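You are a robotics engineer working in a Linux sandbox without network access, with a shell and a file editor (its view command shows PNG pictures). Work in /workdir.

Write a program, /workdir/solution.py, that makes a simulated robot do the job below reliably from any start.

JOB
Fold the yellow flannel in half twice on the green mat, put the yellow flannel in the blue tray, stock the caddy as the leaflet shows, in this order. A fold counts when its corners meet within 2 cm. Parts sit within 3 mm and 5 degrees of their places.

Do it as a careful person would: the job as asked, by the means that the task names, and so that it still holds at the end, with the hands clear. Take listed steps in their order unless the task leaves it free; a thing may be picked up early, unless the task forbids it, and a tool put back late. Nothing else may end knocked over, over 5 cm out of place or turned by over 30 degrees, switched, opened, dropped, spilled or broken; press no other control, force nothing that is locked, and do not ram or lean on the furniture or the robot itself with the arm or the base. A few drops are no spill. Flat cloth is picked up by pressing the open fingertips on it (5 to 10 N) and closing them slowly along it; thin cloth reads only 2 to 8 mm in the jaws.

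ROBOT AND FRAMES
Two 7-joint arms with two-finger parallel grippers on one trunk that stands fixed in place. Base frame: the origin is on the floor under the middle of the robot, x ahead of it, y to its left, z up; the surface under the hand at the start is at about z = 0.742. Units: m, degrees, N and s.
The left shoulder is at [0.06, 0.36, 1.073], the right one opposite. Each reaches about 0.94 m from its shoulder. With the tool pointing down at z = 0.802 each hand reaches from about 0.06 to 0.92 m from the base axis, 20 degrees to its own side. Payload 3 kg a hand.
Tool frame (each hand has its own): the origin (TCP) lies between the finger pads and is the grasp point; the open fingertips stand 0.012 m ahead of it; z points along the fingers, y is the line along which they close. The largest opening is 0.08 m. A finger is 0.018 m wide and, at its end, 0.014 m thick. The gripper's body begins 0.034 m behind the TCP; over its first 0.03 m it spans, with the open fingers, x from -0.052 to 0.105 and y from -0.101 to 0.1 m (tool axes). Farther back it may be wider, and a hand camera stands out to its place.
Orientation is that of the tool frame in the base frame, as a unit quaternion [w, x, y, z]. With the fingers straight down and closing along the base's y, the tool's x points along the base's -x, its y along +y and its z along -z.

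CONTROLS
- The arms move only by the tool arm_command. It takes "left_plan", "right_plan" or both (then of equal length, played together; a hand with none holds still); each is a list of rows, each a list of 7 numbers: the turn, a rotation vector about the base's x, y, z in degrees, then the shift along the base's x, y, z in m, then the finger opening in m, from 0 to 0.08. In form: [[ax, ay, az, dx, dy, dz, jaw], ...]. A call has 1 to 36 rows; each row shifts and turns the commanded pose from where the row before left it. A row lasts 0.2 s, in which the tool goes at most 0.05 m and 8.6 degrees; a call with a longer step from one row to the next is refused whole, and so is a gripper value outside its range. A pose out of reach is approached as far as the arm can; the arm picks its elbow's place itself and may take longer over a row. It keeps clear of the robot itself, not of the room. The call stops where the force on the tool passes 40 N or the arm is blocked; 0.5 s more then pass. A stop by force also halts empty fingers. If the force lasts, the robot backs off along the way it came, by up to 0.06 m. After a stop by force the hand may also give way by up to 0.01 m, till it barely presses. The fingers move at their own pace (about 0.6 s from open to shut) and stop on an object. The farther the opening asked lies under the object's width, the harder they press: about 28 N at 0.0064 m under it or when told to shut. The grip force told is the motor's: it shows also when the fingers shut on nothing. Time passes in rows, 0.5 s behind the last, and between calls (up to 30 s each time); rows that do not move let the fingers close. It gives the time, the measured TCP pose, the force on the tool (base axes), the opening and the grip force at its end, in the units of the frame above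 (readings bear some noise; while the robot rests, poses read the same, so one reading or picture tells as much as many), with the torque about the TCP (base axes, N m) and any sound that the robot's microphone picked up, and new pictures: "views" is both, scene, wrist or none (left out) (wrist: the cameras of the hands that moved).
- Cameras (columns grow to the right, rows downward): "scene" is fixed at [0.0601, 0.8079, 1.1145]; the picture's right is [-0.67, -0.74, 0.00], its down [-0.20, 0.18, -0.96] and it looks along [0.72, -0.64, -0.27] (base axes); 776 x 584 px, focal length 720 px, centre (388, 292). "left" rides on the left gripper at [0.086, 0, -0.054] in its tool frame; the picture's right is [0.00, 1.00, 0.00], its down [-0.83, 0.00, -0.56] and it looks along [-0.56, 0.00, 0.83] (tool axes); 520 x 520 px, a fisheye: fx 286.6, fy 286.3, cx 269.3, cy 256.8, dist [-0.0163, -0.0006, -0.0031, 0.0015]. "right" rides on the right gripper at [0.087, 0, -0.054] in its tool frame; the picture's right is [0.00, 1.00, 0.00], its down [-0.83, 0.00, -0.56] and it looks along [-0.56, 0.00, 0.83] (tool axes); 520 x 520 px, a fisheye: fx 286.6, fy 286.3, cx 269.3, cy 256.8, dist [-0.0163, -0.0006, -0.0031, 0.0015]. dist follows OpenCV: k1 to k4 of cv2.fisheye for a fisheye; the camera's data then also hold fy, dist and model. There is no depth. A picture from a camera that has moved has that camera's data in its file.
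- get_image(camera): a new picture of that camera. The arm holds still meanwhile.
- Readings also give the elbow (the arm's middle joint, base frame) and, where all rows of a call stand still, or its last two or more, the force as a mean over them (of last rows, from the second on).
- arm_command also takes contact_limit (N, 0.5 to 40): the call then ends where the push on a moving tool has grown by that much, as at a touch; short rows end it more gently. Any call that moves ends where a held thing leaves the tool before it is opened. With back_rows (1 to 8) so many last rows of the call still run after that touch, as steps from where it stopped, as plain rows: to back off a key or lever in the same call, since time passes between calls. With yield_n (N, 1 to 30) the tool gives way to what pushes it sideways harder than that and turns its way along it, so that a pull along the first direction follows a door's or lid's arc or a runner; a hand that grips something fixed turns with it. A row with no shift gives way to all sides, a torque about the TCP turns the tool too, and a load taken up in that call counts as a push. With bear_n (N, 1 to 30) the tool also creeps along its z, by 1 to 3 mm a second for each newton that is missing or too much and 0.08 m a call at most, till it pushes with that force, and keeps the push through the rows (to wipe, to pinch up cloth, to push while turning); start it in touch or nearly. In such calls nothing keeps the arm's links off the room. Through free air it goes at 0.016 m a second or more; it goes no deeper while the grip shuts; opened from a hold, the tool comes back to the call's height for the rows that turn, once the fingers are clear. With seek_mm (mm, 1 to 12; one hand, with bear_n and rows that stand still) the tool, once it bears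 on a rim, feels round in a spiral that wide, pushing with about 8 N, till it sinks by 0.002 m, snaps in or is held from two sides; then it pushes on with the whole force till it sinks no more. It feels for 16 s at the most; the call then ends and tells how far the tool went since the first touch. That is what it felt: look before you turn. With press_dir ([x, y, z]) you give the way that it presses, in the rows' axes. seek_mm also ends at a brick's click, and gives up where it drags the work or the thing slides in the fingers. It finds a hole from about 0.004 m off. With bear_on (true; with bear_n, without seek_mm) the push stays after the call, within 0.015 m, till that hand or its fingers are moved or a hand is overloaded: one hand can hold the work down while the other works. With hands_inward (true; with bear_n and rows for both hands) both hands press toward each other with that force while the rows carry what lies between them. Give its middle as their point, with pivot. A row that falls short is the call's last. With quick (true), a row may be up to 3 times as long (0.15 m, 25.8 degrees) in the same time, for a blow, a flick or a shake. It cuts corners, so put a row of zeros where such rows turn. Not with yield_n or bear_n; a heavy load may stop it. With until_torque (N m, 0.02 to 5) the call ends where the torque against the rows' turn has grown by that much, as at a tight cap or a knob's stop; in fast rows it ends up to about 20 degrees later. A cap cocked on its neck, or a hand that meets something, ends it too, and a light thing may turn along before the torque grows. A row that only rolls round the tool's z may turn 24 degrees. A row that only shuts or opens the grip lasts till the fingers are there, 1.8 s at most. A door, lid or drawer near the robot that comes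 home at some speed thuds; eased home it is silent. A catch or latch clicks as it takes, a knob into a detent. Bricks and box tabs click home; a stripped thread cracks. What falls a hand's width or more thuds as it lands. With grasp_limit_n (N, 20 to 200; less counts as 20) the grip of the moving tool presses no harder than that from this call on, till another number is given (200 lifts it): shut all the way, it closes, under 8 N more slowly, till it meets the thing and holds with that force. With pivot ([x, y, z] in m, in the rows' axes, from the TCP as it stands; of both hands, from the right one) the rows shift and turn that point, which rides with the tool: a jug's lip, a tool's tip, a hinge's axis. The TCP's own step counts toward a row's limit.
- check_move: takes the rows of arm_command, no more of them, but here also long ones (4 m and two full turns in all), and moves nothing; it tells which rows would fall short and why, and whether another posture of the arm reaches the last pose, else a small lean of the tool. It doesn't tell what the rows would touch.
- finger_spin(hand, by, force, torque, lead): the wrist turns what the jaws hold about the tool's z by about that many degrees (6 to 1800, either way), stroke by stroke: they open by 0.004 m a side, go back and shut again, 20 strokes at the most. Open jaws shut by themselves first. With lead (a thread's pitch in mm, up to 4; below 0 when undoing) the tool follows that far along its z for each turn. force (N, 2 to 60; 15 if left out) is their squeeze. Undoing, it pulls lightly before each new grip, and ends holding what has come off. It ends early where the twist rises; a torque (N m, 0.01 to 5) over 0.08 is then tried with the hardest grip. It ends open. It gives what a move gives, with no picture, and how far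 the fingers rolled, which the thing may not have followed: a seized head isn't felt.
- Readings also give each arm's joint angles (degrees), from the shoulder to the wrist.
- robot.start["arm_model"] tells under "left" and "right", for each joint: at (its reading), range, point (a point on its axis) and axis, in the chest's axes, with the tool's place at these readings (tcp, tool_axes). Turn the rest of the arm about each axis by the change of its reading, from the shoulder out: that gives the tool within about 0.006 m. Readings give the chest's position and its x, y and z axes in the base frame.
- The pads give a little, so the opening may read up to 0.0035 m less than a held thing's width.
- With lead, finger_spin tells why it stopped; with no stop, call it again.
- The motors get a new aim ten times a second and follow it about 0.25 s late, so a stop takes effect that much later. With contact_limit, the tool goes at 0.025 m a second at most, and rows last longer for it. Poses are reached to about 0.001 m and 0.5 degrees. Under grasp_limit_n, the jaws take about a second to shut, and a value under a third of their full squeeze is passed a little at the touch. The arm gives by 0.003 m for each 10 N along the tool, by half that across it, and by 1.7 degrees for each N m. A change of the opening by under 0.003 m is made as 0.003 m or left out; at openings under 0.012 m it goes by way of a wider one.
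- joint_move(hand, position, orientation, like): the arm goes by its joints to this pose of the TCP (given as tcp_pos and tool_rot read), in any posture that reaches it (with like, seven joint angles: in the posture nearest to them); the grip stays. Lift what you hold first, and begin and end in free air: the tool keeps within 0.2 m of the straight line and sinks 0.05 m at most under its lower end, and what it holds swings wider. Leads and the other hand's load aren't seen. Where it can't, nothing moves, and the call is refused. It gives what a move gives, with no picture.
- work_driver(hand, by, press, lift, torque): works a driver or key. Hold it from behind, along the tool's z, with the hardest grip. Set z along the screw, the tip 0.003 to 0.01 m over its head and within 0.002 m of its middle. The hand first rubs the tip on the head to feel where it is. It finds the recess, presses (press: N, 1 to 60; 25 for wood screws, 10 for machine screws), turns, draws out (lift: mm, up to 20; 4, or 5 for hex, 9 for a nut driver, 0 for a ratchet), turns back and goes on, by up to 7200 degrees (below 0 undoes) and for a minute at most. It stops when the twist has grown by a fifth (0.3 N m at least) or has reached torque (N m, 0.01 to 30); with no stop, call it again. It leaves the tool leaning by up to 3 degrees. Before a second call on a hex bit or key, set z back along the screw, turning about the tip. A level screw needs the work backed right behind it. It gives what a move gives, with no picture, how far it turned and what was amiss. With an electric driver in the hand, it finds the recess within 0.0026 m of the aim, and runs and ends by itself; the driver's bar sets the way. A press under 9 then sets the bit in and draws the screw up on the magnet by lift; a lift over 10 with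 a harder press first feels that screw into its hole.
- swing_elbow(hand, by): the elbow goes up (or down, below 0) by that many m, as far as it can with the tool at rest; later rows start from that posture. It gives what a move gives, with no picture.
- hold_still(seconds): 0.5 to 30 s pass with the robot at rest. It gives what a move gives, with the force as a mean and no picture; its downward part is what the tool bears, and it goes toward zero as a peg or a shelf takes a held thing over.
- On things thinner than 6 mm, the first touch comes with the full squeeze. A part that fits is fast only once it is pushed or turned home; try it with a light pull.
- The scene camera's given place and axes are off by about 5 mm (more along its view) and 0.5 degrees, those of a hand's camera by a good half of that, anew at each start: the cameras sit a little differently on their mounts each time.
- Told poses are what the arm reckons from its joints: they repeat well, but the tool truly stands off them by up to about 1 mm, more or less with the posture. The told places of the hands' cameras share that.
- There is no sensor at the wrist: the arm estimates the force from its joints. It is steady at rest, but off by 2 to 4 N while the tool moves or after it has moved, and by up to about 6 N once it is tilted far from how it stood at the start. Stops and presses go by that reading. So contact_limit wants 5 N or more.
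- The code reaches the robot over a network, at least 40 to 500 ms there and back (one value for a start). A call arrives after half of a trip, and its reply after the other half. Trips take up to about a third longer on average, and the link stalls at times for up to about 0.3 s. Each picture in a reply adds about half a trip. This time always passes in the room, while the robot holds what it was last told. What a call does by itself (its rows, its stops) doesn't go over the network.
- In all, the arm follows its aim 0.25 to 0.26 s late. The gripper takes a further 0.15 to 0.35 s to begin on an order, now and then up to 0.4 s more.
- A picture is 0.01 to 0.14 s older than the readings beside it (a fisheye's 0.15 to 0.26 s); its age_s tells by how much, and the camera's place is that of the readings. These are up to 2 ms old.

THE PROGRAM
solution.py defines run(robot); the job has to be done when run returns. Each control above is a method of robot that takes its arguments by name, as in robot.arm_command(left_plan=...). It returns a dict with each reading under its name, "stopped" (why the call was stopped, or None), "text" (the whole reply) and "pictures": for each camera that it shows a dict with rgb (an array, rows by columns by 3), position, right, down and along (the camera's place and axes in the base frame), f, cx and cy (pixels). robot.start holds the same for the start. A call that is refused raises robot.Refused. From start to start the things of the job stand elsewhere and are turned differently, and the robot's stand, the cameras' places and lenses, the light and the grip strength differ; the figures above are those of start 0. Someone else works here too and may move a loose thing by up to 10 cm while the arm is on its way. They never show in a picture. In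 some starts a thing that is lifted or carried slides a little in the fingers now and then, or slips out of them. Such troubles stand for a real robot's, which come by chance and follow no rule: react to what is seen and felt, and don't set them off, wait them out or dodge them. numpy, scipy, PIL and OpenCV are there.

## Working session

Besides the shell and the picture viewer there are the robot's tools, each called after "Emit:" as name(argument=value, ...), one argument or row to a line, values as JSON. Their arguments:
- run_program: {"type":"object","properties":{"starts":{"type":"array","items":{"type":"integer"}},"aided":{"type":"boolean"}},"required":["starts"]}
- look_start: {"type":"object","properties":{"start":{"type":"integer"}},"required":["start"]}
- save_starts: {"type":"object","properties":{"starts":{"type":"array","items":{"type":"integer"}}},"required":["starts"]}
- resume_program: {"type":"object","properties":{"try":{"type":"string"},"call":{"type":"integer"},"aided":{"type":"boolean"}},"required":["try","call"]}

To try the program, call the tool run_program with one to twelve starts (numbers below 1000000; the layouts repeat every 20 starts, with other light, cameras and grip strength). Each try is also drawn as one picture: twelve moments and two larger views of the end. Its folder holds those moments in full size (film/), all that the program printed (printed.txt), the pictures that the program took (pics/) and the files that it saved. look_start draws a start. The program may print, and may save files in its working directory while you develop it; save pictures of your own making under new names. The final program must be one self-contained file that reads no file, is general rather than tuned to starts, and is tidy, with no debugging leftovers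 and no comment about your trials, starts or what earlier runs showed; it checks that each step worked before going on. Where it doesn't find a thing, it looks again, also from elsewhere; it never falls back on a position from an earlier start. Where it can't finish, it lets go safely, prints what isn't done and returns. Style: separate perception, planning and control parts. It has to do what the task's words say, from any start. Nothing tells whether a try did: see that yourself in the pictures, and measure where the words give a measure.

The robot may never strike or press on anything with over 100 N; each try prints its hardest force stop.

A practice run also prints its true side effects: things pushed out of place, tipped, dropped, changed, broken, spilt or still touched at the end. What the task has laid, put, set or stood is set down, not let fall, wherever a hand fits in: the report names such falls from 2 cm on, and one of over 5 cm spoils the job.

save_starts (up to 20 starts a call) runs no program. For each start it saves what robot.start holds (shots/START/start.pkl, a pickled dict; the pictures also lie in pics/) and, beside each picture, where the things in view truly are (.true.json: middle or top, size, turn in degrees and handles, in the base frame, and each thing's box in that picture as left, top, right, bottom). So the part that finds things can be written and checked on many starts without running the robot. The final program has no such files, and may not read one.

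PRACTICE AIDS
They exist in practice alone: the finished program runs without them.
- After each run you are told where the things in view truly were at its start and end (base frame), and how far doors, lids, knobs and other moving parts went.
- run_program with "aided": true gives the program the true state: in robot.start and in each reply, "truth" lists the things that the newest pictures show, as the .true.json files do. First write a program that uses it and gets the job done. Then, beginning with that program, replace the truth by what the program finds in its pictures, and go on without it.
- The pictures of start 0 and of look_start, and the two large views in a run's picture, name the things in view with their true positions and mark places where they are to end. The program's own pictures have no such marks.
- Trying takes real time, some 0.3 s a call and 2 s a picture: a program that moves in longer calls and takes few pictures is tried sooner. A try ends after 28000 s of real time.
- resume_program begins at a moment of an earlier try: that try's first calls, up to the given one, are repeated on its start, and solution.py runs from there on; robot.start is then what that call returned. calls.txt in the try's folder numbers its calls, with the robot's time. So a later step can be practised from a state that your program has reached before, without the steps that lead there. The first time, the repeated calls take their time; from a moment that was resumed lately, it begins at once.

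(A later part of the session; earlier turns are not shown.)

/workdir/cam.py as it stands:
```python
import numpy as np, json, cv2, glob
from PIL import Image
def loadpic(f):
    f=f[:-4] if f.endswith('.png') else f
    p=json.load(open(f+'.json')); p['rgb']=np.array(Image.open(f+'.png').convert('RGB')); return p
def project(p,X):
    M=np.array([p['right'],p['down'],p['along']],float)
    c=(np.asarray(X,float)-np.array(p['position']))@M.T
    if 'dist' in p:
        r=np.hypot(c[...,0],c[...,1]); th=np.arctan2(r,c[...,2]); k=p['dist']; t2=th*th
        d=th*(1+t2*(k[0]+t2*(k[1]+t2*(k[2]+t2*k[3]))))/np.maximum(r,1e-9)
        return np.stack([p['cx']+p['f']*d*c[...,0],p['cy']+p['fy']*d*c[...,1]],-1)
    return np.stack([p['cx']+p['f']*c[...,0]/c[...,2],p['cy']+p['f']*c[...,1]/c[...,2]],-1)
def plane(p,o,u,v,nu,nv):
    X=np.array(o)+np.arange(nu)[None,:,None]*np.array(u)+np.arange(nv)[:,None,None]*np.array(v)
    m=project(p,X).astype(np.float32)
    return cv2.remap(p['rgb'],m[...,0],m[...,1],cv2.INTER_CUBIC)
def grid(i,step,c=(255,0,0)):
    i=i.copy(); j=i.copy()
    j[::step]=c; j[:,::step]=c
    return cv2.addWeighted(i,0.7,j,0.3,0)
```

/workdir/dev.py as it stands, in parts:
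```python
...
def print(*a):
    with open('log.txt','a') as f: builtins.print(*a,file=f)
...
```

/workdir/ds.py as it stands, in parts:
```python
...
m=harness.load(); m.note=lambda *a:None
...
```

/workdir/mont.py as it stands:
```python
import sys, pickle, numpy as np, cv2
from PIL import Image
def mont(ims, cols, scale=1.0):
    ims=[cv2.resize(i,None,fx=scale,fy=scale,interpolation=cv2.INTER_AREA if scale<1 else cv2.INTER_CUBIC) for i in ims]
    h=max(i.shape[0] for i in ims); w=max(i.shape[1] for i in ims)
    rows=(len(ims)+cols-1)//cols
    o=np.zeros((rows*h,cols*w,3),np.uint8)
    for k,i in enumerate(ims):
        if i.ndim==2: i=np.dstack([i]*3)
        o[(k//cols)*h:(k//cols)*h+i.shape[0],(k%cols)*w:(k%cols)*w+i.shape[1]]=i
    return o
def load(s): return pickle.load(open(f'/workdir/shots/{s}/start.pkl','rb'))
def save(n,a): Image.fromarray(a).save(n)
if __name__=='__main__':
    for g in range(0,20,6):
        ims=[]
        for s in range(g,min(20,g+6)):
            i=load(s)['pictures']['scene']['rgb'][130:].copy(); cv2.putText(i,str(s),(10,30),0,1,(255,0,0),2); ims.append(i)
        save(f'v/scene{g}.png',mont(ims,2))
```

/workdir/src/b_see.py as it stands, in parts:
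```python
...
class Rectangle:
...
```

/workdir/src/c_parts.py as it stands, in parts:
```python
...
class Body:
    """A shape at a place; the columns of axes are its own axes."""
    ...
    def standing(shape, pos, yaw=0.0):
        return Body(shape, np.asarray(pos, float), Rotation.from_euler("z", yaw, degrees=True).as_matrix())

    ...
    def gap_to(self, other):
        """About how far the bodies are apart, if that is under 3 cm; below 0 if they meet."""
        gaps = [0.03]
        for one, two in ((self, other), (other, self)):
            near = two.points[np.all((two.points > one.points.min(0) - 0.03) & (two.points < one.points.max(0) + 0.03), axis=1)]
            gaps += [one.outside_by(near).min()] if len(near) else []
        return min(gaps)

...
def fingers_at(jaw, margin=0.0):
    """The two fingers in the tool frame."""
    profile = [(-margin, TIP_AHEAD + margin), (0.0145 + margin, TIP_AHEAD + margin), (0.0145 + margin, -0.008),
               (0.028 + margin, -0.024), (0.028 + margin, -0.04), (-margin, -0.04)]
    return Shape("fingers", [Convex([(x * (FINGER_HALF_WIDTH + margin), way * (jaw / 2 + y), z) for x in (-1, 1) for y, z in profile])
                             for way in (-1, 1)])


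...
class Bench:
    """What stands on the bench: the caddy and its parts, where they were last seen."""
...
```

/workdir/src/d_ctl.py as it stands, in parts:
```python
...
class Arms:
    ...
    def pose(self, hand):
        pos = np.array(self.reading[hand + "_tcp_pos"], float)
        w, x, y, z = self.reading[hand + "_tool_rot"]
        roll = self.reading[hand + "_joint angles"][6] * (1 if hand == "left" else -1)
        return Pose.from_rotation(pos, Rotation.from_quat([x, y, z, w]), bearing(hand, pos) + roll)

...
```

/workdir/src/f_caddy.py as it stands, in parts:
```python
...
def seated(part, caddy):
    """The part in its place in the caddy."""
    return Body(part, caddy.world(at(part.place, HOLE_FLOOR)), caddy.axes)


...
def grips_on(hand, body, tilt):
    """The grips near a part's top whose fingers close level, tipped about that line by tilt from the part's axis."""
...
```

Emit:
run_program(
  starts=[3,9,13],
  aided=true,
)

```text
start 3: the program ran to its end; ended at 72 s after 44 calls; force stops 0; side effects: none; picture: runs/059_start3/film.png
truly, at the start (base frame, m): yellow flannel middle [0.774, -0.187, 0.764], its own corners [[0.724, -0.105, 0.743], [0.807, -0.16, 0.743], [0.736, -0.298, 0.748], [0.801, -0.217, 0.789]], 19% lying open; green mat top [0.758, -0.22, 0.742], turned -90.0 degrees; tray top [0.728, -0.56, 0.744], turned -90.0 degrees; polishing caddy middle [0.876, 0.14, 0.756], turned 16.0 degrees; polish bottle middle [0.796, -0.055, 0.785], turned 86.0 degrees; large felt bob middle [0.587, 0.169, 0.771], turned -169.0 degrees; small felt bob middle [0.643, 0.046, 0.773], turned 98.0 degrees; compound bar middle [0.702, 0.322, 0.767], turned 159.0 degrees; compound bar middle [0.59, 0.096, 0.767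], turned -178.0 degrees; compound bar middle [0.705, 0.156, 0.767], turned 56.0 degrees; blue tray middle [0.728, -0.56, 0.755], turned -90.0 degrees
truly, at the end (base frame, m): yellow flannel middle [0.774, -0.187, 0.764], its own corners [[0.724, -0.105, 0.743], [0.807, -0.16, 0.743], [0.736, -0.298, 0.748], [0.801, -0.217, 0.789]], 19% lying open; green mat top [0.758, -0.22, 0.742], turned -90.0 degrees; tray top [0.728, -0.56, 0.744], turned -90.0 degrees; polishing caddy middle [0.878, 0.23, 0.756], turned 51.0 degrees; polish bottle middle [0.796, -0.055, 0.785], turned 86.0 degrees; large felt bob middle [0.587, 0.169, 0.771], turned -169.0 degrees; small felt bob middle [0.643, 0.046, 0.773], turned 98.0 degrees; compound bar middle [0.702, 0.322, 0.767], turned 159.0 degrees; compound bar middle [0.59, 0.096, 0.767], turned -178.0 degrees; compound bar middle [0.705, 0.156, 0.767], turned 56.0 degrees; leaflet middle [1.107, 0.179, 0.873], turned -90.0 degrees; blue tray middle [0.728, -0.56, 0.755], turned -90.0 degrees

start 9: the program ran to its end; ended at 76 s after 44 calls; force stops 0; side effects: none; picture: runs/059_start9/film.png
truly, at the start (base frame, m): yellow flannel middle [0.804, -0.111, 0.761], its own corners [[0.767, -0.013, 0.743], [0.846, -0.083, 0.748], [0.761, -0.23, 0.743], [0.828, -0.108, 0.769]], 22% lying open; green mat top [0.758, -0.12, 0.742], turned -90.0 degrees; tray top [0.728, -0.46, 0.744], turned -90.0 degrees; polishing caddy middle [0.865, 0.307, 0.756], turned 137.0 degrees; polish bottle middle [0.698, 0.15, 0.783], turned -174.0 degrees; large felt bob middle [0.644, 0.367, 0.771], turned -99.0 degrees; small felt bob middle [0.592, 0.27, 0.773], turned -1.0 degrees; compound bar middle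 [0.631, 0.188, 0.767], turned -30.0 degrees; compound bar middle [0.692, 0.265, 0.767], turned -49.0 degrees; compound bar middle [0.569, 0.176, 0.767], turned -173.0 degrees; blue tray middle [0.728, -0.46, 0.755], turned -90.0 degrees
truly, at the end (base frame, m): yellow flannel middle [0.804, -0.111, 0.761], its own corners [[0.767, -0.013, 0.743], [0.846, -0.083, 0.748], [0.761, -0.23, 0.743], [0.828, -0.108, 0.769]], 22% lying open; green mat top [0.758, -0.12, 0.742], turned -90.0 degrees; tray top [0.728, -0.46, 0.744], turned -90.0 degrees; polishing caddy middle [0.843, 0.395, 0.756], turned 102.0 degrees; polish bottle middle [0.698, 0.15, 0.783], turned -174.0 degrees; large felt bob middle [0.644, 0.367, 0.771], turned -99.0 degrees; small felt bob middle [0.592, 0.27, 0.773], turned -1.0 degrees; compound bar middle [0.631, 0.188, 0.767], turned -30.0 degrees; compound bar middle [0.692, 0.265, 0.767], turned -49.0 degrees; compound bar middle [0.569, 0.176, 0.767], turned -173.0 degrees; blue tray middle [0.728, -0.46, 0.755], turned -90.0 degrees; leaflet middle [1.115, 0.313, 0.873], turned -89.0 degrees

start 13: the program ran to its end; ended at 62 s after 44 calls; force stops 0; side effects: none; picture: runs/059_start13/film.png
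truly, at the start (base frame, m): yellow flannel middle [0.696, -0.038, 0.762], its own corners [[0.687, 0.071, 0.743], [0.742, -0.028, 0.743], [0.613, -0.114, 0.744], [0.718, -0.063, 0.794]], 23% lying open; green mat top [0.758, 0.03, 0.742], turned -90.0 degrees; tray top [0.728, -0.31, 0.744], turned -90.0 degrees; polishing caddy middle [0.877, 0.317, 0.757], turned -168.0 degrees; polish bottle middle [0.68, 0.305, 0.783], turned -131.0 degrees; large felt bob middle [0.789, 0.476, 0.771], turned -128.0 degrees; small felt bob middle [0.63, 0.586, 0.773], turned -92.0 degrees; compound bar middle [0.632, 0.465, 0.767], turned -54.0 degrees; compound bar middle [0.692, 0.465, 0.767], turned -148.0 degrees; compound bar middle [0.616, 0.319, 0.767], turned 119.0 degrees
truly, at the end (base frame, m): yellow flannel middle [0.696, -0.038, 0.762], its own corners [[0.687, 0.071, 0.743], [0.742, -0.028, 0.743], [0.613, -0.114, 0.744], [0.718, -0.063, 0.794]], 23% lying open; green mat top [0.758, 0.03, 0.742], turned -90.0 degrees; tray top [0.728, -0.31, 0.744], turned -90.0 degrees; polishing caddy middle [0.854, 0.23, 0.758], turned 158.0 degrees; polish bottle middle [0.68, 0.305, 0.783], turned -131.0 degrees; large felt bob middle [0.789, 0.476, 0.771], turned -128.0 degrees; small felt bob middle [0.63, 0.586, 0.773], turned -92.0 degrees; compound bar middle [0.632, 0.465, 0.767], turned -54.0 degrees; compound bar middle [0.692, 0.465, 0.767], turned -148.0 degrees; compound bar middle [0.616, 0.319, 0.767], turned 119.0 degrees; blue tray middle [0.728, -0.31, 0.755], turned -90.0 degrees; leaflet middle [1.108, 0.465, 0.873], turned -92.0 degrees
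```

```bash
cd /workdir; for s in 3 9 13; do echo == $s; grep -v '^\[' runs/059_start$s/log.txt | grep -v search | cut -c1-150 ; grep "contact_limit\|grip t" runs/059_start$s/log.txt | sed 's/STOP.*the c/STOP/' | cut -c1-220; done; cat > t_q.py <<'E'
from ds import *
caddy=m.Body.standing(m.CADDY,[0.75,0.3,0.74],-90); B=m.Bench(m.Rectangle(np.array([0.758,0]),m.MAT_SIZE,0)); B.leaflet=np.array([[0.97,-1],[0.97,1]])
obs=[caddy]+[m.seated(p,caddy) for p in m.PARTS[:4]]
for g in m.grips_on('left',m.seated(m.PARTS[4],caddy),0):
    f=m.Body(m.fingers_at(round(g.width+0.008,3)),g.pose.pos,g.pose.axes); p=m.Body(m.PALM,g.pose.pos,g.pose.axes)
    print(g.pose.yaw,g.width,[(round(f.gap_to(o)*1000,1),round(p.gap_to(o)*1000,1)) for o in obs])
E
python3 t_q.py
```

```text
== 3
missing []
0.7915 [0.877, 0.1399, 0.7404] 15.9432
F [-0.32, 0.88, -3.21] [-0.09, 0.24, 0.06]
  T polishing caddy [0.877, 0.138, 0.759] 16.0 0 [0.743, 0.776]
best (np.float64(0.059444128185713596), 0.09, 90, 35)
  T polishing caddy [0.879, 0.23, 0.763] 51.0 1 [0.746, 0.781]
  T polishing caddy [0.878, 0.23, 0.756] 51.0 0 [0.74, 0.772]
[29]  t=57.3 r=1 {'contact_limit': 8}  l:[0.835, 0.1497, 0.7725] F[1.1, 1.8, 1.4] w0.04 g0.1
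[30] grip t=58.5 r=2   l:[0.8351, 0.1499, 0.7724] F[-0.7, 1.7, 1.5] w0.0334 g39.3
[40]  t=67.7 r=2 {'contact_limit': 7}  l:[0.8367, 0.215, 0.7727] F[1.4, 1.4, 2.0] w0.0331 g38.8
[41] grip t=69.7 r=3   l:[0.836, 0.2153, 0.773] F[0.0, 0.8, 0.9] w0.0403 g0.0
== 9
missing []
0.9188 [0.8656, 0.3093, 0.7403] 136.9414
F [0.71, 0.34, -3.79] [-0.13, 0.36, -0.14]
  T polishing caddy [0.865, 0.308, 0.759] 137.0 0 [0.743, 0.776]
best (np.float64(-0.3251996254784934), 0.09, 105, -35)
  T polishing caddy [0.842, 0.395, 0.763] 102.0 0 [0.746, 0.779]
  T polishing caddy [0.843, 0.395, 0.756] 102.0 0 [0.74, 0.772]
[29]  t=56.0 r=2 {'contact_limit': 8}  l:[0.8225, 0.3194, 0.7736] F[0.5, 0.4, 1.2] w0.043 g0.1
[30] grip t=57.8 r=3   l:[0.8225, 0.3192, 0.7736] F[0.9, 0.1, 0.9] w0.0355 g22.6
[40]  t=70.0 r=3 {'contact_limit': 7}  l:[0.8134, 0.4288, 0.7734] F[1.3, -0.3, 2.2] w0.0355 g22.8
[41] grip t=72.9 r=5   l:[0.8127, 0.4302, 0.7733] F[-0.6, 0.2, 1.3] w0.0436 g0.0
== 13
missing []
0.9267 [0.8769, 0.3176, 0.741] -168.0643
F [0.17, 0.25, -6.04] [-0.02, -0.01, -0.28]
  T polishing caddy [0.877, 0.319, 0.76] -166.0 1 [0.742, 0.778]
best (np.float64(-0.0631625798147708), 0.09, 255, -35)
  T polishing caddy [0.855, 0.23, 0.762] 159.0 2 [0.742, 0.781]
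  T polishing caddy [0.854, 0.23, 0.758] 158.0 0 [0.742, 0.774]
[29]  t=47.4 r=2 {'contact_limit': 8}  l:[0.8743, 0.3295, 0.7739] F[-0.2, 2.0, -0.6] w0.0326 g0.0
[30] grip t=48.4 r=2   l:[0.8743, 0.3294, 0.7741] F[-0.6, 1.6, 0.3] w0.0259 g20.9
[40]  t=58.1 r=2 {'contact_limit': 7} STOP l:[0.8583, 0.2408, 0.7757] F[0.2, 2.5, -3.4] w0.0255 g20.7
[41] grip t=59.6 r=2   l:[0.8583, 0.2405, 0.7757] F[0.1, 2.2, -1.1] w0.0326 g0.1
-89.99999999999999 0.022 [(np.float64(16.0), 30.0), (30.0, 30.0), (np.float64(5.4), np.float64(20.0)), (30.0, np.float64(27.0)), (30.0, np.float64(28.0))]
-1.4210854715202004e-14 0.036 [(np.float64(16.0), 30.0), (30.0, np.float64(28.7)), (np.float64(27.2), 30.0), (30.0, np.float64(19.7)), (np.float64(3.7), np.float64(27.0))]
89.99999999999999 0.022 [(np.float64(16.0), 30.0), (30.0, 30.0), (np.float64(5.4), np.float64(20.0)), (30.0, np.float64(27.0)), (30.0, np.float64(28.0))]
-180.0 0.036 [(np.float64(16.0), 30.0), (30.0, np.float64(28.4)), (np.float64(27.2), 30.0), (30.0, np.float64(19.9)), (np.float64(3.7), np.float64(27.0))]
```

```bash
cd /workdir; ls; wc -l src/*.py; cat src/a_base.py
```

```text
__pycache__
cam.py
dev.py
ds.py
harness.py
kin.py
lg.sh
mock.py
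mont.py
pics
runs
shots
show.py
sm.py
solution.py
src
src_048
src_056
st.py
start0
t_cal.py
t_cal2.py
t_cal3.py
t_first.py
t_mock.py
t_p.py
t_q.py
t_z.py
tm.py
tops.py
two.sh
v
view.py
zoom.py
zv.py
  132 src/a_base.py
  420 src/b_see.py
  376 src/c_parts.py
  114 src/d_ctl.py
  450 src/e_cloth.py
  114 src/f_caddy.py
   22 src/z_run.py
 1628 total
"""Fold the flannel twice on the mat, lay it in the tray, then stock the polishing caddy.

The file has four parts: geometry, perception, planning and control; run() is at the end.
Lengths are in metres, angles in degrees, all places in the robot's base frame.
"""
import copy
import itertools
from dataclasses import dataclass, field, replace
from functools import cached_property, lru_cache

import cv2
import numpy as np
from scipy import ndimage, optimize, spatial
from scipy.spatial.transform import Rotation

# ======================================================================================
# Geometry
# ======================================================================================

HANDS = ("left", "right")
SHOULDER = {"left": np.array([0.06, 0.36, 1.073]), "right": np.array([0.06, -0.36, 1.073])}
WRIST_BEHIND, WRIST_ASIDE = 0.207, 0.088    # the wrist's centre as seen from the TCP
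EASY_STRETCH, FULL_STRETCH = 0.700, 0.713   # shoulder to wrist: with room to spare, and at most
TIP_AHEAD, FINGER_HALF_WIDTH, JAW_MAX = 0.012, 0.009, 0.08
FINGERS_DOWN = Rotation.from_matrix(np.diag([-1.0, 1.0, -1.0]))
MAT_Z, BENCH_Z = 0.742, 0.740
UP, DOWN = np.array([0.0, 0.0, 1.0]), [0.0, 0.0, -1.0]


class Trouble(Exception):
    """A step did not work out; the message says how."""


def unit(v):
    v = np.asarray(v, float)
    return v / max(np.linalg.norm(v), 1e-12)


def heading(angle):
    return np.array([np.cos(np.radians(angle)), np.sin(np.radians(angle))])


def angle_of(v):
    return float(np.degrees(np.arctan2(v[1], v[0])))


def wrap(angle, period=360.0):
    return (angle + period / 2) % period - period / 2


def left_of(v):
    return np.array([-v[1], v[0]])


def at(xy, z):
    return np.array([xy[0], xy[1], z], float)


def turn2d(angle):
    return np.column_stack([heading(angle), left_of(heading(angle))])


@dataclass(frozen=True, eq=False)
class Pose:
    """A hand's pose: turned by yaw about the vertical, then leant so that the fingers point
    along the level vector lean, by as many degrees as it is long. At yaw 0 the fingers close
    along y and the camera is on the robot's side. Yaw is not wrapped: it follows the wrist."""
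    pos: np.ndarray
    yaw: float = 0.0
    lean: np.ndarray = field(default_factory=lambda: np.zeros(2))

    @cached_property
    def rotation(self):
        leaning = Rotation.from_rotvec([self.lean[1], -self.lean[0], 0], degrees=True)
        return leaning * Rotation.from_euler("z", self.yaw, degrees=True) * FINGERS_DOWN

    @cached_property
    def axes(self):
        return self.rotation.as_matrix()

    @staticmethod
    def from_rotation(pos, rotation, near_yaw):
        fingers = rotation.as_matrix()[:, 2]
        lean = unit(fingers[:2]) * np.degrees(np.arccos(np.clip(-fingers[2], -1, 1)))
        rest = rotation.as_matrix().T @ Pose(pos, 0.0, lean).axes
        yaw = np.degrees(np.arctan2(rest[1, 0], rest[0, 0]))
        return Pose(np.asarray(pos, float), near_yaw + wrap(yaw - near_yaw), lean)

    def shifted(self, by):
        return replace(self, pos=self.pos + by)

    def raised(self, by):
        return self.shifted(by * UP)

    def blend(self, other, share):
        return Pose(self.pos + share * (other.pos - self.pos), self.yaw + share * (other.yaw - self.yaw),
                    self.lean + share * (other.lean - self.lean))


def bearing(hand, pos):
    """The direction from the hand's shoulder to a place."""
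    return angle_of(np.asarray(pos)[:2] - SHOULDER[hand][:2])


def wrist_centre(hand, pose):
    """Where the arm's wrist is for this pose, with the elbow up."""
    fingers = pose.axes[:, 2]
    flange = pose.pos - WRIST_BEHIND * fingers
    span = SHOULDER[hand] - flange
    return flange + WRIST_ASIDE * unit(span - (span @ fingers) * fingers)


def stretch(hand, pose):
    """How far from the shoulder the wrist must be for this pose."""
    return np.linalg.norm(wrist_centre(hand, pose) - SHOULDER[hand])


def eased(hand, pose, most=60):
    """The pose, leant further away from the shoulder just as far as the arm's reach asks."""
    away = heading(bearing(hand, pose.pos))
    for tilt in range(0, most + 1, 2):
        leant = replace(pose, lean=pose.lean + tilt * away)
        if stretch(hand, leant) < EASY_STRETCH + 0.005:
            break
    return leant


def reaching(hand, pos, yaw=0.0, most=60):
    """The most upright pose that the arm reaches at pos."""
    return eased(hand, Pose(np.asarray(pos, float), yaw), most)
```

```bash
cd /workdir; cat src/b_see.py
```

```text
# ======================================================================================
# Perception: cameras and colours
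# ======================================================================================

SHARP_EDGE = 0.5        # of the root of brightness, for each pixel


class View:
    """A picture with its camera, white-balanced and held as brightness and two log colour ratios."""

    def __init__(self, picture):
        self.rgb = np.asarray(picture["rgb"])
        self.position = np.array(picture["position"], float)
        told = np.array([picture["right"], picture["down"], picture["along"]], float)
        self.axes = Rotation.from_matrix(told).as_matrix()
        self.focal = np.array([picture["f"], picture.get("fy", picture["f"])], float)
        self.centre = np.array([picture["cx"], picture["cy"]], float)
        self.dist = np.array(picture["dist"], float) if "dist" in picture else None
        self.image = self._balanced(self.rgb)
        self.free = self._open_field()

    @staticmethod
    def _balanced(rgb):
        image = rgb.astype(np.float32) + 2
        light, red, blue = colour_ratios(cv2.blur(image, (5, 5))[40:330:4, 60:-60:4])
        grey = (np.abs(red) < 0.16) & (np.abs(blue + 0.03) < 0.2) & (light > 25) & (light < 130)
        if grey.sum() > 150:
            image *= np.exp([-np.median(red[grey]), 0, -np.median(blue[grey])]).astype(np.float32)
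        return image

    def remounted(self, mount):
        """The same view from a camera that sits off its told place: a turn and a shift in its own axes."""
        view = copy.copy(self)
        view.position = self.position + mount[3:] @ self.axes
        view.axes = Rotation.from_rotvec(mount[:3], degrees=True).as_matrix().T @ self.axes
        return view

    def sample(self, points):
        """The colours at points in space."""
        pixels = self.project(points)
        return np.stack([ndimage.map_coordinates(self.image[..., k], [pixels[..., 1], pixels[..., 0]], order=1,
                                                 mode="nearest") for k in range(3)], -1)

    @cached_property
    def _slopes(self):
        smooth = cv2.GaussianBlur(np.sqrt(self.image), (0, 0), 0.7)
        return np.stack(np.gradient(smooth, axis=(1, 0)), -1).reshape(*smooth.shape[:2], 6)

    def slopes(self, pixels):
        """How fast each colour changes at pixels, to the right and downward."""
        return np.stack([ndimage.map_coordinates(self._slopes[..., k], [pixels[..., 1], pixels[..., 0]], order=1, mode="nearest")
                         for k in range(6)], -1).reshape(*pixels.shape[:-1], 3, 2)

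    @cached_property
    def edge_maps(self):
        """For eight directions of its normal, how clear an edge there is near each pixel, from 0 to 1."""
        slopes = self._slopes.reshape(*self.rgb.shape, 2)
        return np.array([cv2.GaussianBlur(cv2.dilate(np.clip(np.linalg.norm(slopes @ heading(22.5 * k), axis=-1) / SHARP_EDGE - 0.3, 0, 1),
                                                     disc(1)), (0, 0), 1.0) for k in range(8)])

    def project(self, points):
        local = (np.asarray(points, float) - self.position) @ self.axes.T
        if self.dist is None:
            return self.centre + self.focal * local[..., :2] / np.maximum(local[..., 2:], 1e-6)
        radius = np.maximum(np.hypot(local[..., 0], local[..., 1]), 1e-9)
        return self.centre + self.focal * local[..., :2] * (self._bent(np.arctan2(radius, local[..., 2])) / radius)[..., None]

    def _bent(self, theta):
        t2, k = theta * theta, self.dist
        return theta * (1 + t2 * (k[0] + t2 * (k[1] + t2 * (k[2] + t2 * k[3]))))

    def rays(self, pixels):
        flat = (np.asarray(pixels, float) - self.centre) / self.focal
        if self.dist is None:
            local = np.concatenate([flat, np.ones_like(flat[..., :1])], -1)
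            return local / np.linalg.norm(local, axis=-1, keepdims=True) @ self.axes
        bent = np.maximum(np.linalg.norm(flat, axis=-1, keepdims=True), 1e-9)
        theta = bent
        for _ in range(4):
            theta = theta * bent / self._bent(theta)
        return np.concatenate([flat / bent * np.sin(theta), np.cos(theta)], -1) @ self.axes

    def on_plane(self, pixels, z):
        rays = self.rays(pixels)
        return self.position + rays * (z - self.position[2]) / np.minimum(rays[..., 2:], -1e-6)

    def _open_field(self):
        """Which pixels lie in the lens's circle and clear of the hand's own body."""
        dv, du = np.indices(self.rgb.shape[:2]) - self.centre[::-1, None, None]
        free = (np.hypot(du, dv) < 290) & (dv < 175 - 0.0009 * du ** 2)
        return np.pad(free[2:-2, 2:-2], 2).astype(np.uint8)

    def cover(self, corners):
        """Rule out the pixels behind a convex thing that rides in front of the camera."""
        cv2.fillConvexPoly(self.free, cv2.convexHull(np.round(self.project(corners)).astype(np.int32)), 0)

    def cells(self, pixels):
        """The rows and columns nearest to pixels."""
        return tuple(np.clip(np.round(pixels[..., k]).astype(int), 0, self.rgb.shape[1 - k] - 1) for k in (1, 0))

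    def shows(self, pixels):
        return self.free[self.cells(pixels)] > 0


def colour_ratios(image):
    """Brightness, log(red / green) and log(blue / green)."""
    return image.mean(-1), np.log(image[..., 0] / image[..., 1]), np.log(image[..., 2] / image[..., 1])


COLOURS = {
    "yellow": lambda light, red, blue: (red > -0.08) & (red < 0.42) & (blue < -0.32 - 1.3 * np.maximum(red, 0)),
    "warm": lambda light, red, blue: (red > -0.05) & (blue < -0.2 + 0.5 * np.maximum(red, 0)),
    "wood": lambda light, red, blue: (red > 0.1) & (red < 0.5) & (blue < -1.4 * red) & (blue > -0.25 - 1.6 * red),
    "orange": lambda light, red, blue: (red > 0.4) & (blue < -0.7 * red) & (blue > -1.6 * red),
    "red": lambda light, red, blue: (red > 0.45) & (blue > -0.55 * red),
    "blue": lambda light, red, blue: (red < -0.15) & (blue > 0.25),
    "green": lambda light, red, blue: (red < -0.17) & (blue < -0.08),
}


class Plan:
    """A view redrawn as seen from straight above, true to scale at the height z."""

    def __init__(self, view, low, high, z, step=0.001):
        self.low, self.step = np.asarray(low, float), step
        shape = np.round((np.asarray(high) - self.low) / step).astype(int)
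        grid = self.low + step * np.moveaxis(np.indices(shape), 0, -1)
        pixels = view.project(np.dstack([grid, np.full(shape, z)])).astype(np.float32)
        self.seen = view.shows(pixels)
        self.image = cv2.remap(view.image, pixels[..., 0], pixels[..., 1], cv2.INTER_LINEAR,
                               borderMode=cv2.BORDER_REPLICATE)
        self.ratios = colour_ratios(cv2.GaussianBlur(self.image, (0, 0), 0.0008 / step))

    def colour(self, name):
        return COLOURS[name](*self.ratios) & self.seen & (self.ratios[0] > 12)

    def places(self, cells):
        return self.low + self.step * np.asarray(cells, float)

    def sample(self, grid, places):
        cells = (np.asarray(places) - self.low) / self.step
        return ndimage.map_coordinates(grid.astype(np.float32), np.moveaxis(cells, -1, 0), order=1, cval=0.0)

    def outline(self, mask):
        """The anticlockwise outline of a mask's largest patch, in even steps."""
        contours, _ = cv2.findContours(mask.astype(np.uint8), cv2.RETR_EXTERNAL, cv2.CHAIN_APPROX_NONE)
        points = self.places(max(contours, key=cv2.contourArea)[:, 0, ::-1])
        if cv2.contourArea(points.astype(np.float32), oriented=True) < 0:
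            points = points[::-1]
        points = ndimage.gaussian_filter1d(points, 1.0, axis=0, mode="wrap")
        walked = np.concatenate([[0], np.cumsum(np.linalg.norm(np.diff(points, axis=0), axis=1))])
        even = np.arange(0, walked[-1], 0.001)
        return np.column_stack([np.interp(even, walked, points[:, k]) for k in (0, 1)])


def softened(errors):
    """Residuals whose squares grow only linearly beyond 1, so that outliers count little."""
    return np.sign(errors) * np.sqrt(2 * (np.sqrt(1 + errors ** 2) - 1))


def largest(mask):
    labels, count = ndimage.label(mask)
    if count == 0:
        return mask
    return labels == 1 + np.argmax(np.bincount(labels.ravel())[1:])


def disc(radius):
    return cv2.getStructuringElement(cv2.MORPH_ELLIPSE, (2 * radius + 1, 2 * radius + 1))


def opened(mask, radius):
    return cv2.morphologyEx(mask.astype(np.uint8), cv2.MORPH_OPEN, disc(radius)) > 0


def closed(mask, radius):
    return cv2.morphologyEx(mask.astype(np.uint8), cv2.MORPH_CLOSE, disc(radius)) > 0


def grown(mask, radius):
    return cv2.dilate(mask.astype(np.uint8), disc(radius)) > 0


@dataclass(frozen=True, eq=False)
class Rectangle:
    middle: np.ndarray
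    size: np.ndarray        # along the axis at yaw, and across it
    yaw: float

    @staticmethod
    def around(points):
        """The smallest rectangle round some points, with its yaw within 45 degrees of x."""
        middle, size, yaw = cv2.minAreaRect((np.asarray(points) * 1000).astype(np.float32))
        swapped = round((yaw - wrap(yaw, 90)) / 90) % 2
        return Rectangle(np.array(middle) / 1000, np.array(size[::-1] if swapped else size) / 1000, wrap(yaw, 90))

    def place(self, along, across):
        return self.middle + turn2d(self.yaw) @ [along, across]

    def local(self, places):
        return (np.asarray(places) - self.middle) @ turn2d(self.yaw)

    def outside_by(self, places):
        """How far places lie outside the rectangle; below 0 inside."""
        return (np.abs(self.local(places)) - self.size / 2).max(-1)

    @property
    def corners(self):
        return np.array([self.place(*(self.size / 2 * s)) for s in ((-1, -1), (1, -1), (1, 1), (-1, 1))])


def find_mat(view):
    """The green mat's rectangle, or None unless the view shows all of it."""
    plan = Plan(view, (0.35, -0.75), (1.2, 0.65), MAT_Z, 0.002)
    patch = largest(opened(plan.colour("green"), 5))
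    if patch.sum() * plan.step ** 2 < 0.06:
        return None
    mat = Rectangle.around(plan.places(np.argwhere(patch)))
    return mat if np.all(mat.size > 0.36) and np.all(mat.size < 0.48) else None


def mat_shows(view, place):
    """Whether the mat, in light or shade, is what the view shows at a place."""
    _, red, _ = colour_ratios(Plan(view, place - 0.003, place + 0.003, MAT_Z).image)
    note("mat shows", np.median(red))
    return np.median(red) < -0.05


MAT_SIZE = np.array([0.41, 0.42])
MOUNT_SPREAD = np.array([0.25, 0.25, 0.25, 0.0022, 0.0022, 0.004])      # how far off a hand's camera may sit
POSE_SPREAD = np.array([0.07, 0.07, 0.07, 0.0006, 0.0006, 0.0006])      # and the hand from its told pose
TRAY_SIDE, TRAY_TOP = 0.225, BENCH_Z + 0.03
SIDES = np.array([[1.0, 0.0], [0.0, 1.0], [-1.0, 0.0], [0.0, -1.0]])    # a rectangle's outward normals


def find_tray(view):
    """The blue tray's rim, or None unless the view shows about all of it."""
    plan = Plan(view, (0.35, -0.95), (1.2, 0.4), TRAY_TOP, 0.002)
    patch = largest(closed(opened(plan.colour("blue"), 2), 5))
    if patch.sum() * plan.step ** 2 < 0.008:
        return None
    tray = Rectangle.around(plan.places(np.argwhere(patch)))
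    return tray if np.all(np.abs(tray.size - TRAY_SIDE) < 0.05) else None


def mat_edges(view, mat):
    """For each side of the mat that shows: its normal, the pixels on it, and its height."""
    found, across = [], np.linspace(-0.012, 0.012, 49)
    for normal in SIDES:
        along = np.arange(-0.17, 0.17, 0.006)
        edge = normal * mat.size / 2 + along[:, None] * left_of(normal)
        z = BENCH_Z if mat.local(view.position[:2]) @ normal > mat.size @ np.abs(normal) / 2 else MAT_Z
        flat = mat.middle + (edge[:, None] + across[:, None] * normal) @ turn2d(mat.yaw).T
        points = np.dstack([flat, np.full(flat.shape[:2], z)])
        colours = view.sample(points)
        green = colours[..., 1] - colours[..., 0]
        inner, outer = green[:, :10].mean(1, keepdims=True), green[:, -10:].mean(1, keepdims=True)
        share = (green - outer) / np.maximum(inner - outer, 1)
        crossing = across[10] + (share[:, 10:-10].sum(1) - 0.5) * (across[1] - across[0])
        light, red, blue = colour_ratios(colours[:, -10:].mean(1))
        good = (view.shows(view.project(points)).all(1) & COLOURS["green"](*colour_ratios(colours[:, :10].mean(1)))
                & (np.abs(red) < 0.14) & (np.abs(blue) < 0.2) & (share[:, :10].std(1) < 0.1) & (share[:, -10:].std(1) < 0.1)
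                & (np.abs(share - 0.5).max(1) < 0.8) & (np.linalg.norm(points[:, 24] - view.position, axis=1) < 0.55))
        if good.sum() >= 8:
            on_edge = points[:, 24] + crossing[:, None] * at(turn2d(mat.yaw) @ normal, 0)
            found.append((normal, view.project(on_edge[good]), z))
    return found


def calibrate(views, mat):
    """How each hand's camera sits on its mount, and where the mat truly lies, from views (hand -> list) of it."""
    shots = [(hand, view) for hand in views for view in views[hand]]

    def unpack(values):
        offsets = values[3:].reshape(-1, 6)
        mounts = dict(zip(views, offsets[:len(views)] * MOUNT_SPREAD))
        fitted = [view.remounted(mounts[hand] + own * POSE_SPREAD) for (hand, view), own in zip(shots, offsets[len(views):])]
        return mounts, fitted, Rectangle(mat.middle + values[:2] / 1000, MAT_SIZE, mat.yaw + values[2] / 10)

    def misfit(values):
        _, fitted, guess = unpack(values)
        errors = [values[3:]]
        for view, edges in zip(fitted, measured):
            for normal, pixels, z in edges:
                places = view.on_plane(pixels, z)
                off = guess.local(places[:, :2]) @ normal - guess.size @ np.abs(normal) / 2
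                errors.append(softened(off / (0.0025 * np.linalg.norm(places - view.position, axis=1))))
        return np.concatenate(errors)

    values = np.zeros(3 + 6 * (len(views) + len(shots)))
    for _ in range(3):
        _, fitted, guess = unpack(values)
        measured = [mat_edges(view, guess) for view in fitted]
        values = optimize.least_squares(misfit, values, method="lm", max_nfev=5 * len(values)).x
    mounts, _, mat = unpack(values)
    return mounts, mat


# ======================================================================================
# Perception: the flannel
# ======================================================================================

FLANNEL_SIDE = 0.317     # of its silhouette
FLANNEL_Z = MAT_Z + 0.002


@dataclass(frozen=True, eq=False)
class Corner:
    """A corner of an outline, with the directions of its two edges and how far they run straight."""
    tip: np.ndarray
    ahead: np.ndarray       # anticlockwise along the outline
    back: np.ndarray
    run_ahead: float
    run_back: float

    @property
    def angle(self):
        return float(np.degrees(np.arccos(np.clip(self.ahead @ self.back, -1, 1))))

    @property
    def inward(self):
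        return unit(self.ahead + self.back)

    @property
    def square(self):
        return abs(self.angle - 90) < 14 and min(self.run_ahead, self.run_back) > 0.035


class Flannel:
    """The flannel's silhouette on the bench, as one view shows it."""

    def __init__(self, view, middle, z=FLANNEL_Z):
        self.view = view
        self.plan = plan = Plan(view, middle - (0.32, 0.52), middle + (0.32, 0.36), z)
        core = largest(closed(opened(plan.colour("yellow"), 2), 9))
        self.mask = ndimage.binary_fill_holes(largest(opened(plan.colour("warm") & grown(core, 6), 1)))
        self.area = self.mask.sum() * plan.step ** 2
        if self.area < 0.001:
            raise Trouble("the flannel is not in view")
        self.outline = plan.outline(self.mask)
        self.middle = plan.places(np.argwhere(self.mask).mean(0))
        self.depth = (ndimage.distance_transform_edt(self.mask) - ndimage.distance_transform_edt(~self.mask)) * plan.step

    def inside_by(self, places):
        return self.plan.sample(self.depth + 1, places) - 1

    def farthest(self, direction):
        return self.outline[np.argmax(self.outline @ direction)]

    def corners(self):
        """The outline's sharp convex corners."""
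        line, reach = self.outline, 18
        ahead, back = np.roll(line, -reach, 0) - line, np.roll(line, reach, 0) - line
        inner = np.degrees(np.arctan2(ahead[:, 0] * back[:, 1] - ahead[:, 1] * back[:, 0], (ahead * back).sum(1))) % 360
        peaks = np.flatnonzero((inner == ndimage.minimum_filter1d(inner, 2 * reach + 1, mode="wrap")) & (inner < 135))
        return [self._corner_at(index) for index in peaks]

    def _corner_at(self, index):
        edges = []
        for way in (1, -1):
            points = self.outline[(index + way * np.arange(4, 300)) % len(self.outline)]
            start = points[:28].mean(0)
            direction = unit(points[18:28].mean(0) - points[:10].mean(0))
            off = np.abs((points - start) @ left_of(direction)) > 0.002 + 0.1 * np.abs((points - start) @ direction)
            edges.append((start, direction, 0.004 + 0.001 * (np.argmax(off) if off.any() else len(off))))
        (p, u, run_u), (q, v, run_v) = edges
        tip = self.outline[index]
        if abs(u @ left_of(v)) > 0.5:
            meeting = p + u * ((q - p) @ left_of(v)) / (u @ left_of(v))
            tip = meeting if np.linalg.norm(meeting - tip) < 0.006 else tip
        return Corner(tip, u, v, run_u, run_v)

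    def outer_corner(self, direction):
        """The square corner that stands out farthest in this direction, or None."""
        direction = unit(direction)
        found = [c for c in self.corners() if c.square and c.inward @ direction < -0.5
                 and (self.farthest(direction) - c.tip) @ direction < 0.025]
        return max(found, key=lambda c: c.tip @ direction, default=None)

    def reach(self, start, direction, half_width=0.008):
        """How far the silhouette extends from start in a direction, within a narrow band."""
        offsets = self.outline - start
        band = np.abs(offsets @ left_of(direction)) < half_width
        return float((offsets[band] @ direction).max()) if band.any() else 0.0

    def spread_sheet(self):
        """The flannel's square if it lies open from its near edge to well past its middle, else None."""
        left, right = self.outer_corner([-1, 1]), self.outer_corner([-1, -1])
        if left is None or right is None:
            return None
        side, across = np.linalg.norm(left.tip - right.tip), unit(left.tip - right.tip)
        sheet = Rectangle((left.tip + right.tip) / 2 - FLANNEL_SIDE / 2 * left_of(across), np.array([FLANNEL_SIDE, side]),
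                          angle_of(across) - 90)
        depths, asides = np.arange(0.0, 0.205, 0.01) - FLANNEL_SIDE / 2, np.linspace(-side / 2, side / 2, 25)
        rim = ([sheet.place(depth, way * side / 2) for depth in depths for way in (-1, 1)]
               + [sheet.place(depths[0], aside) for aside in asides])
        gaps = self.inside_by(np.array(rim))
        note("sheet", side, sheet.yaw, gaps.min(), gaps.max(), left.tip, right.tip)
        if abs(side - FLANNEL_SIDE) < 0.012 and abs(sheet.yaw) < 15 and gaps.min() > -0.011 and gaps.max() < 0.008:
            return sheet
        return None

    def box(self):
        return Rectangle.around(self.outline)

    def is_folded(self, times, slack=0.0):
        """Whether the silhouette is the full rectangle of a flannel folded once or twice, with no layer standing out."""
        box = self.box()
        sides = np.array([FLANNEL_SIDE / 2, FLANNEL_SIDE / times])
        over = np.sort(box.size) - sides
        note("box", box.size, box.yaw, self.area / sides.prod(), self.area / box.size.prod())
        return bool(np.all(over > -0.008 - slack) and np.all(over < 0.02 + slack) and self.area > (0.95 - 8 * slack) * sides.prod())

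    def lies_in(self, tray):
        """Whether all of the flannel shows within the tray's rim."""
        pixels = self.view.project(np.column_stack([self.outline, np.full(len(self.outline), FLANNEL_Z)]))
        note("inside", tray.outside_by(self.view.on_plane(pixels, TRAY_TOP)[:, :2]).max())
        return tray.outside_by(self.view.on_plane(pixels, TRAY_TOP)[:, :2]).max() < 0
```

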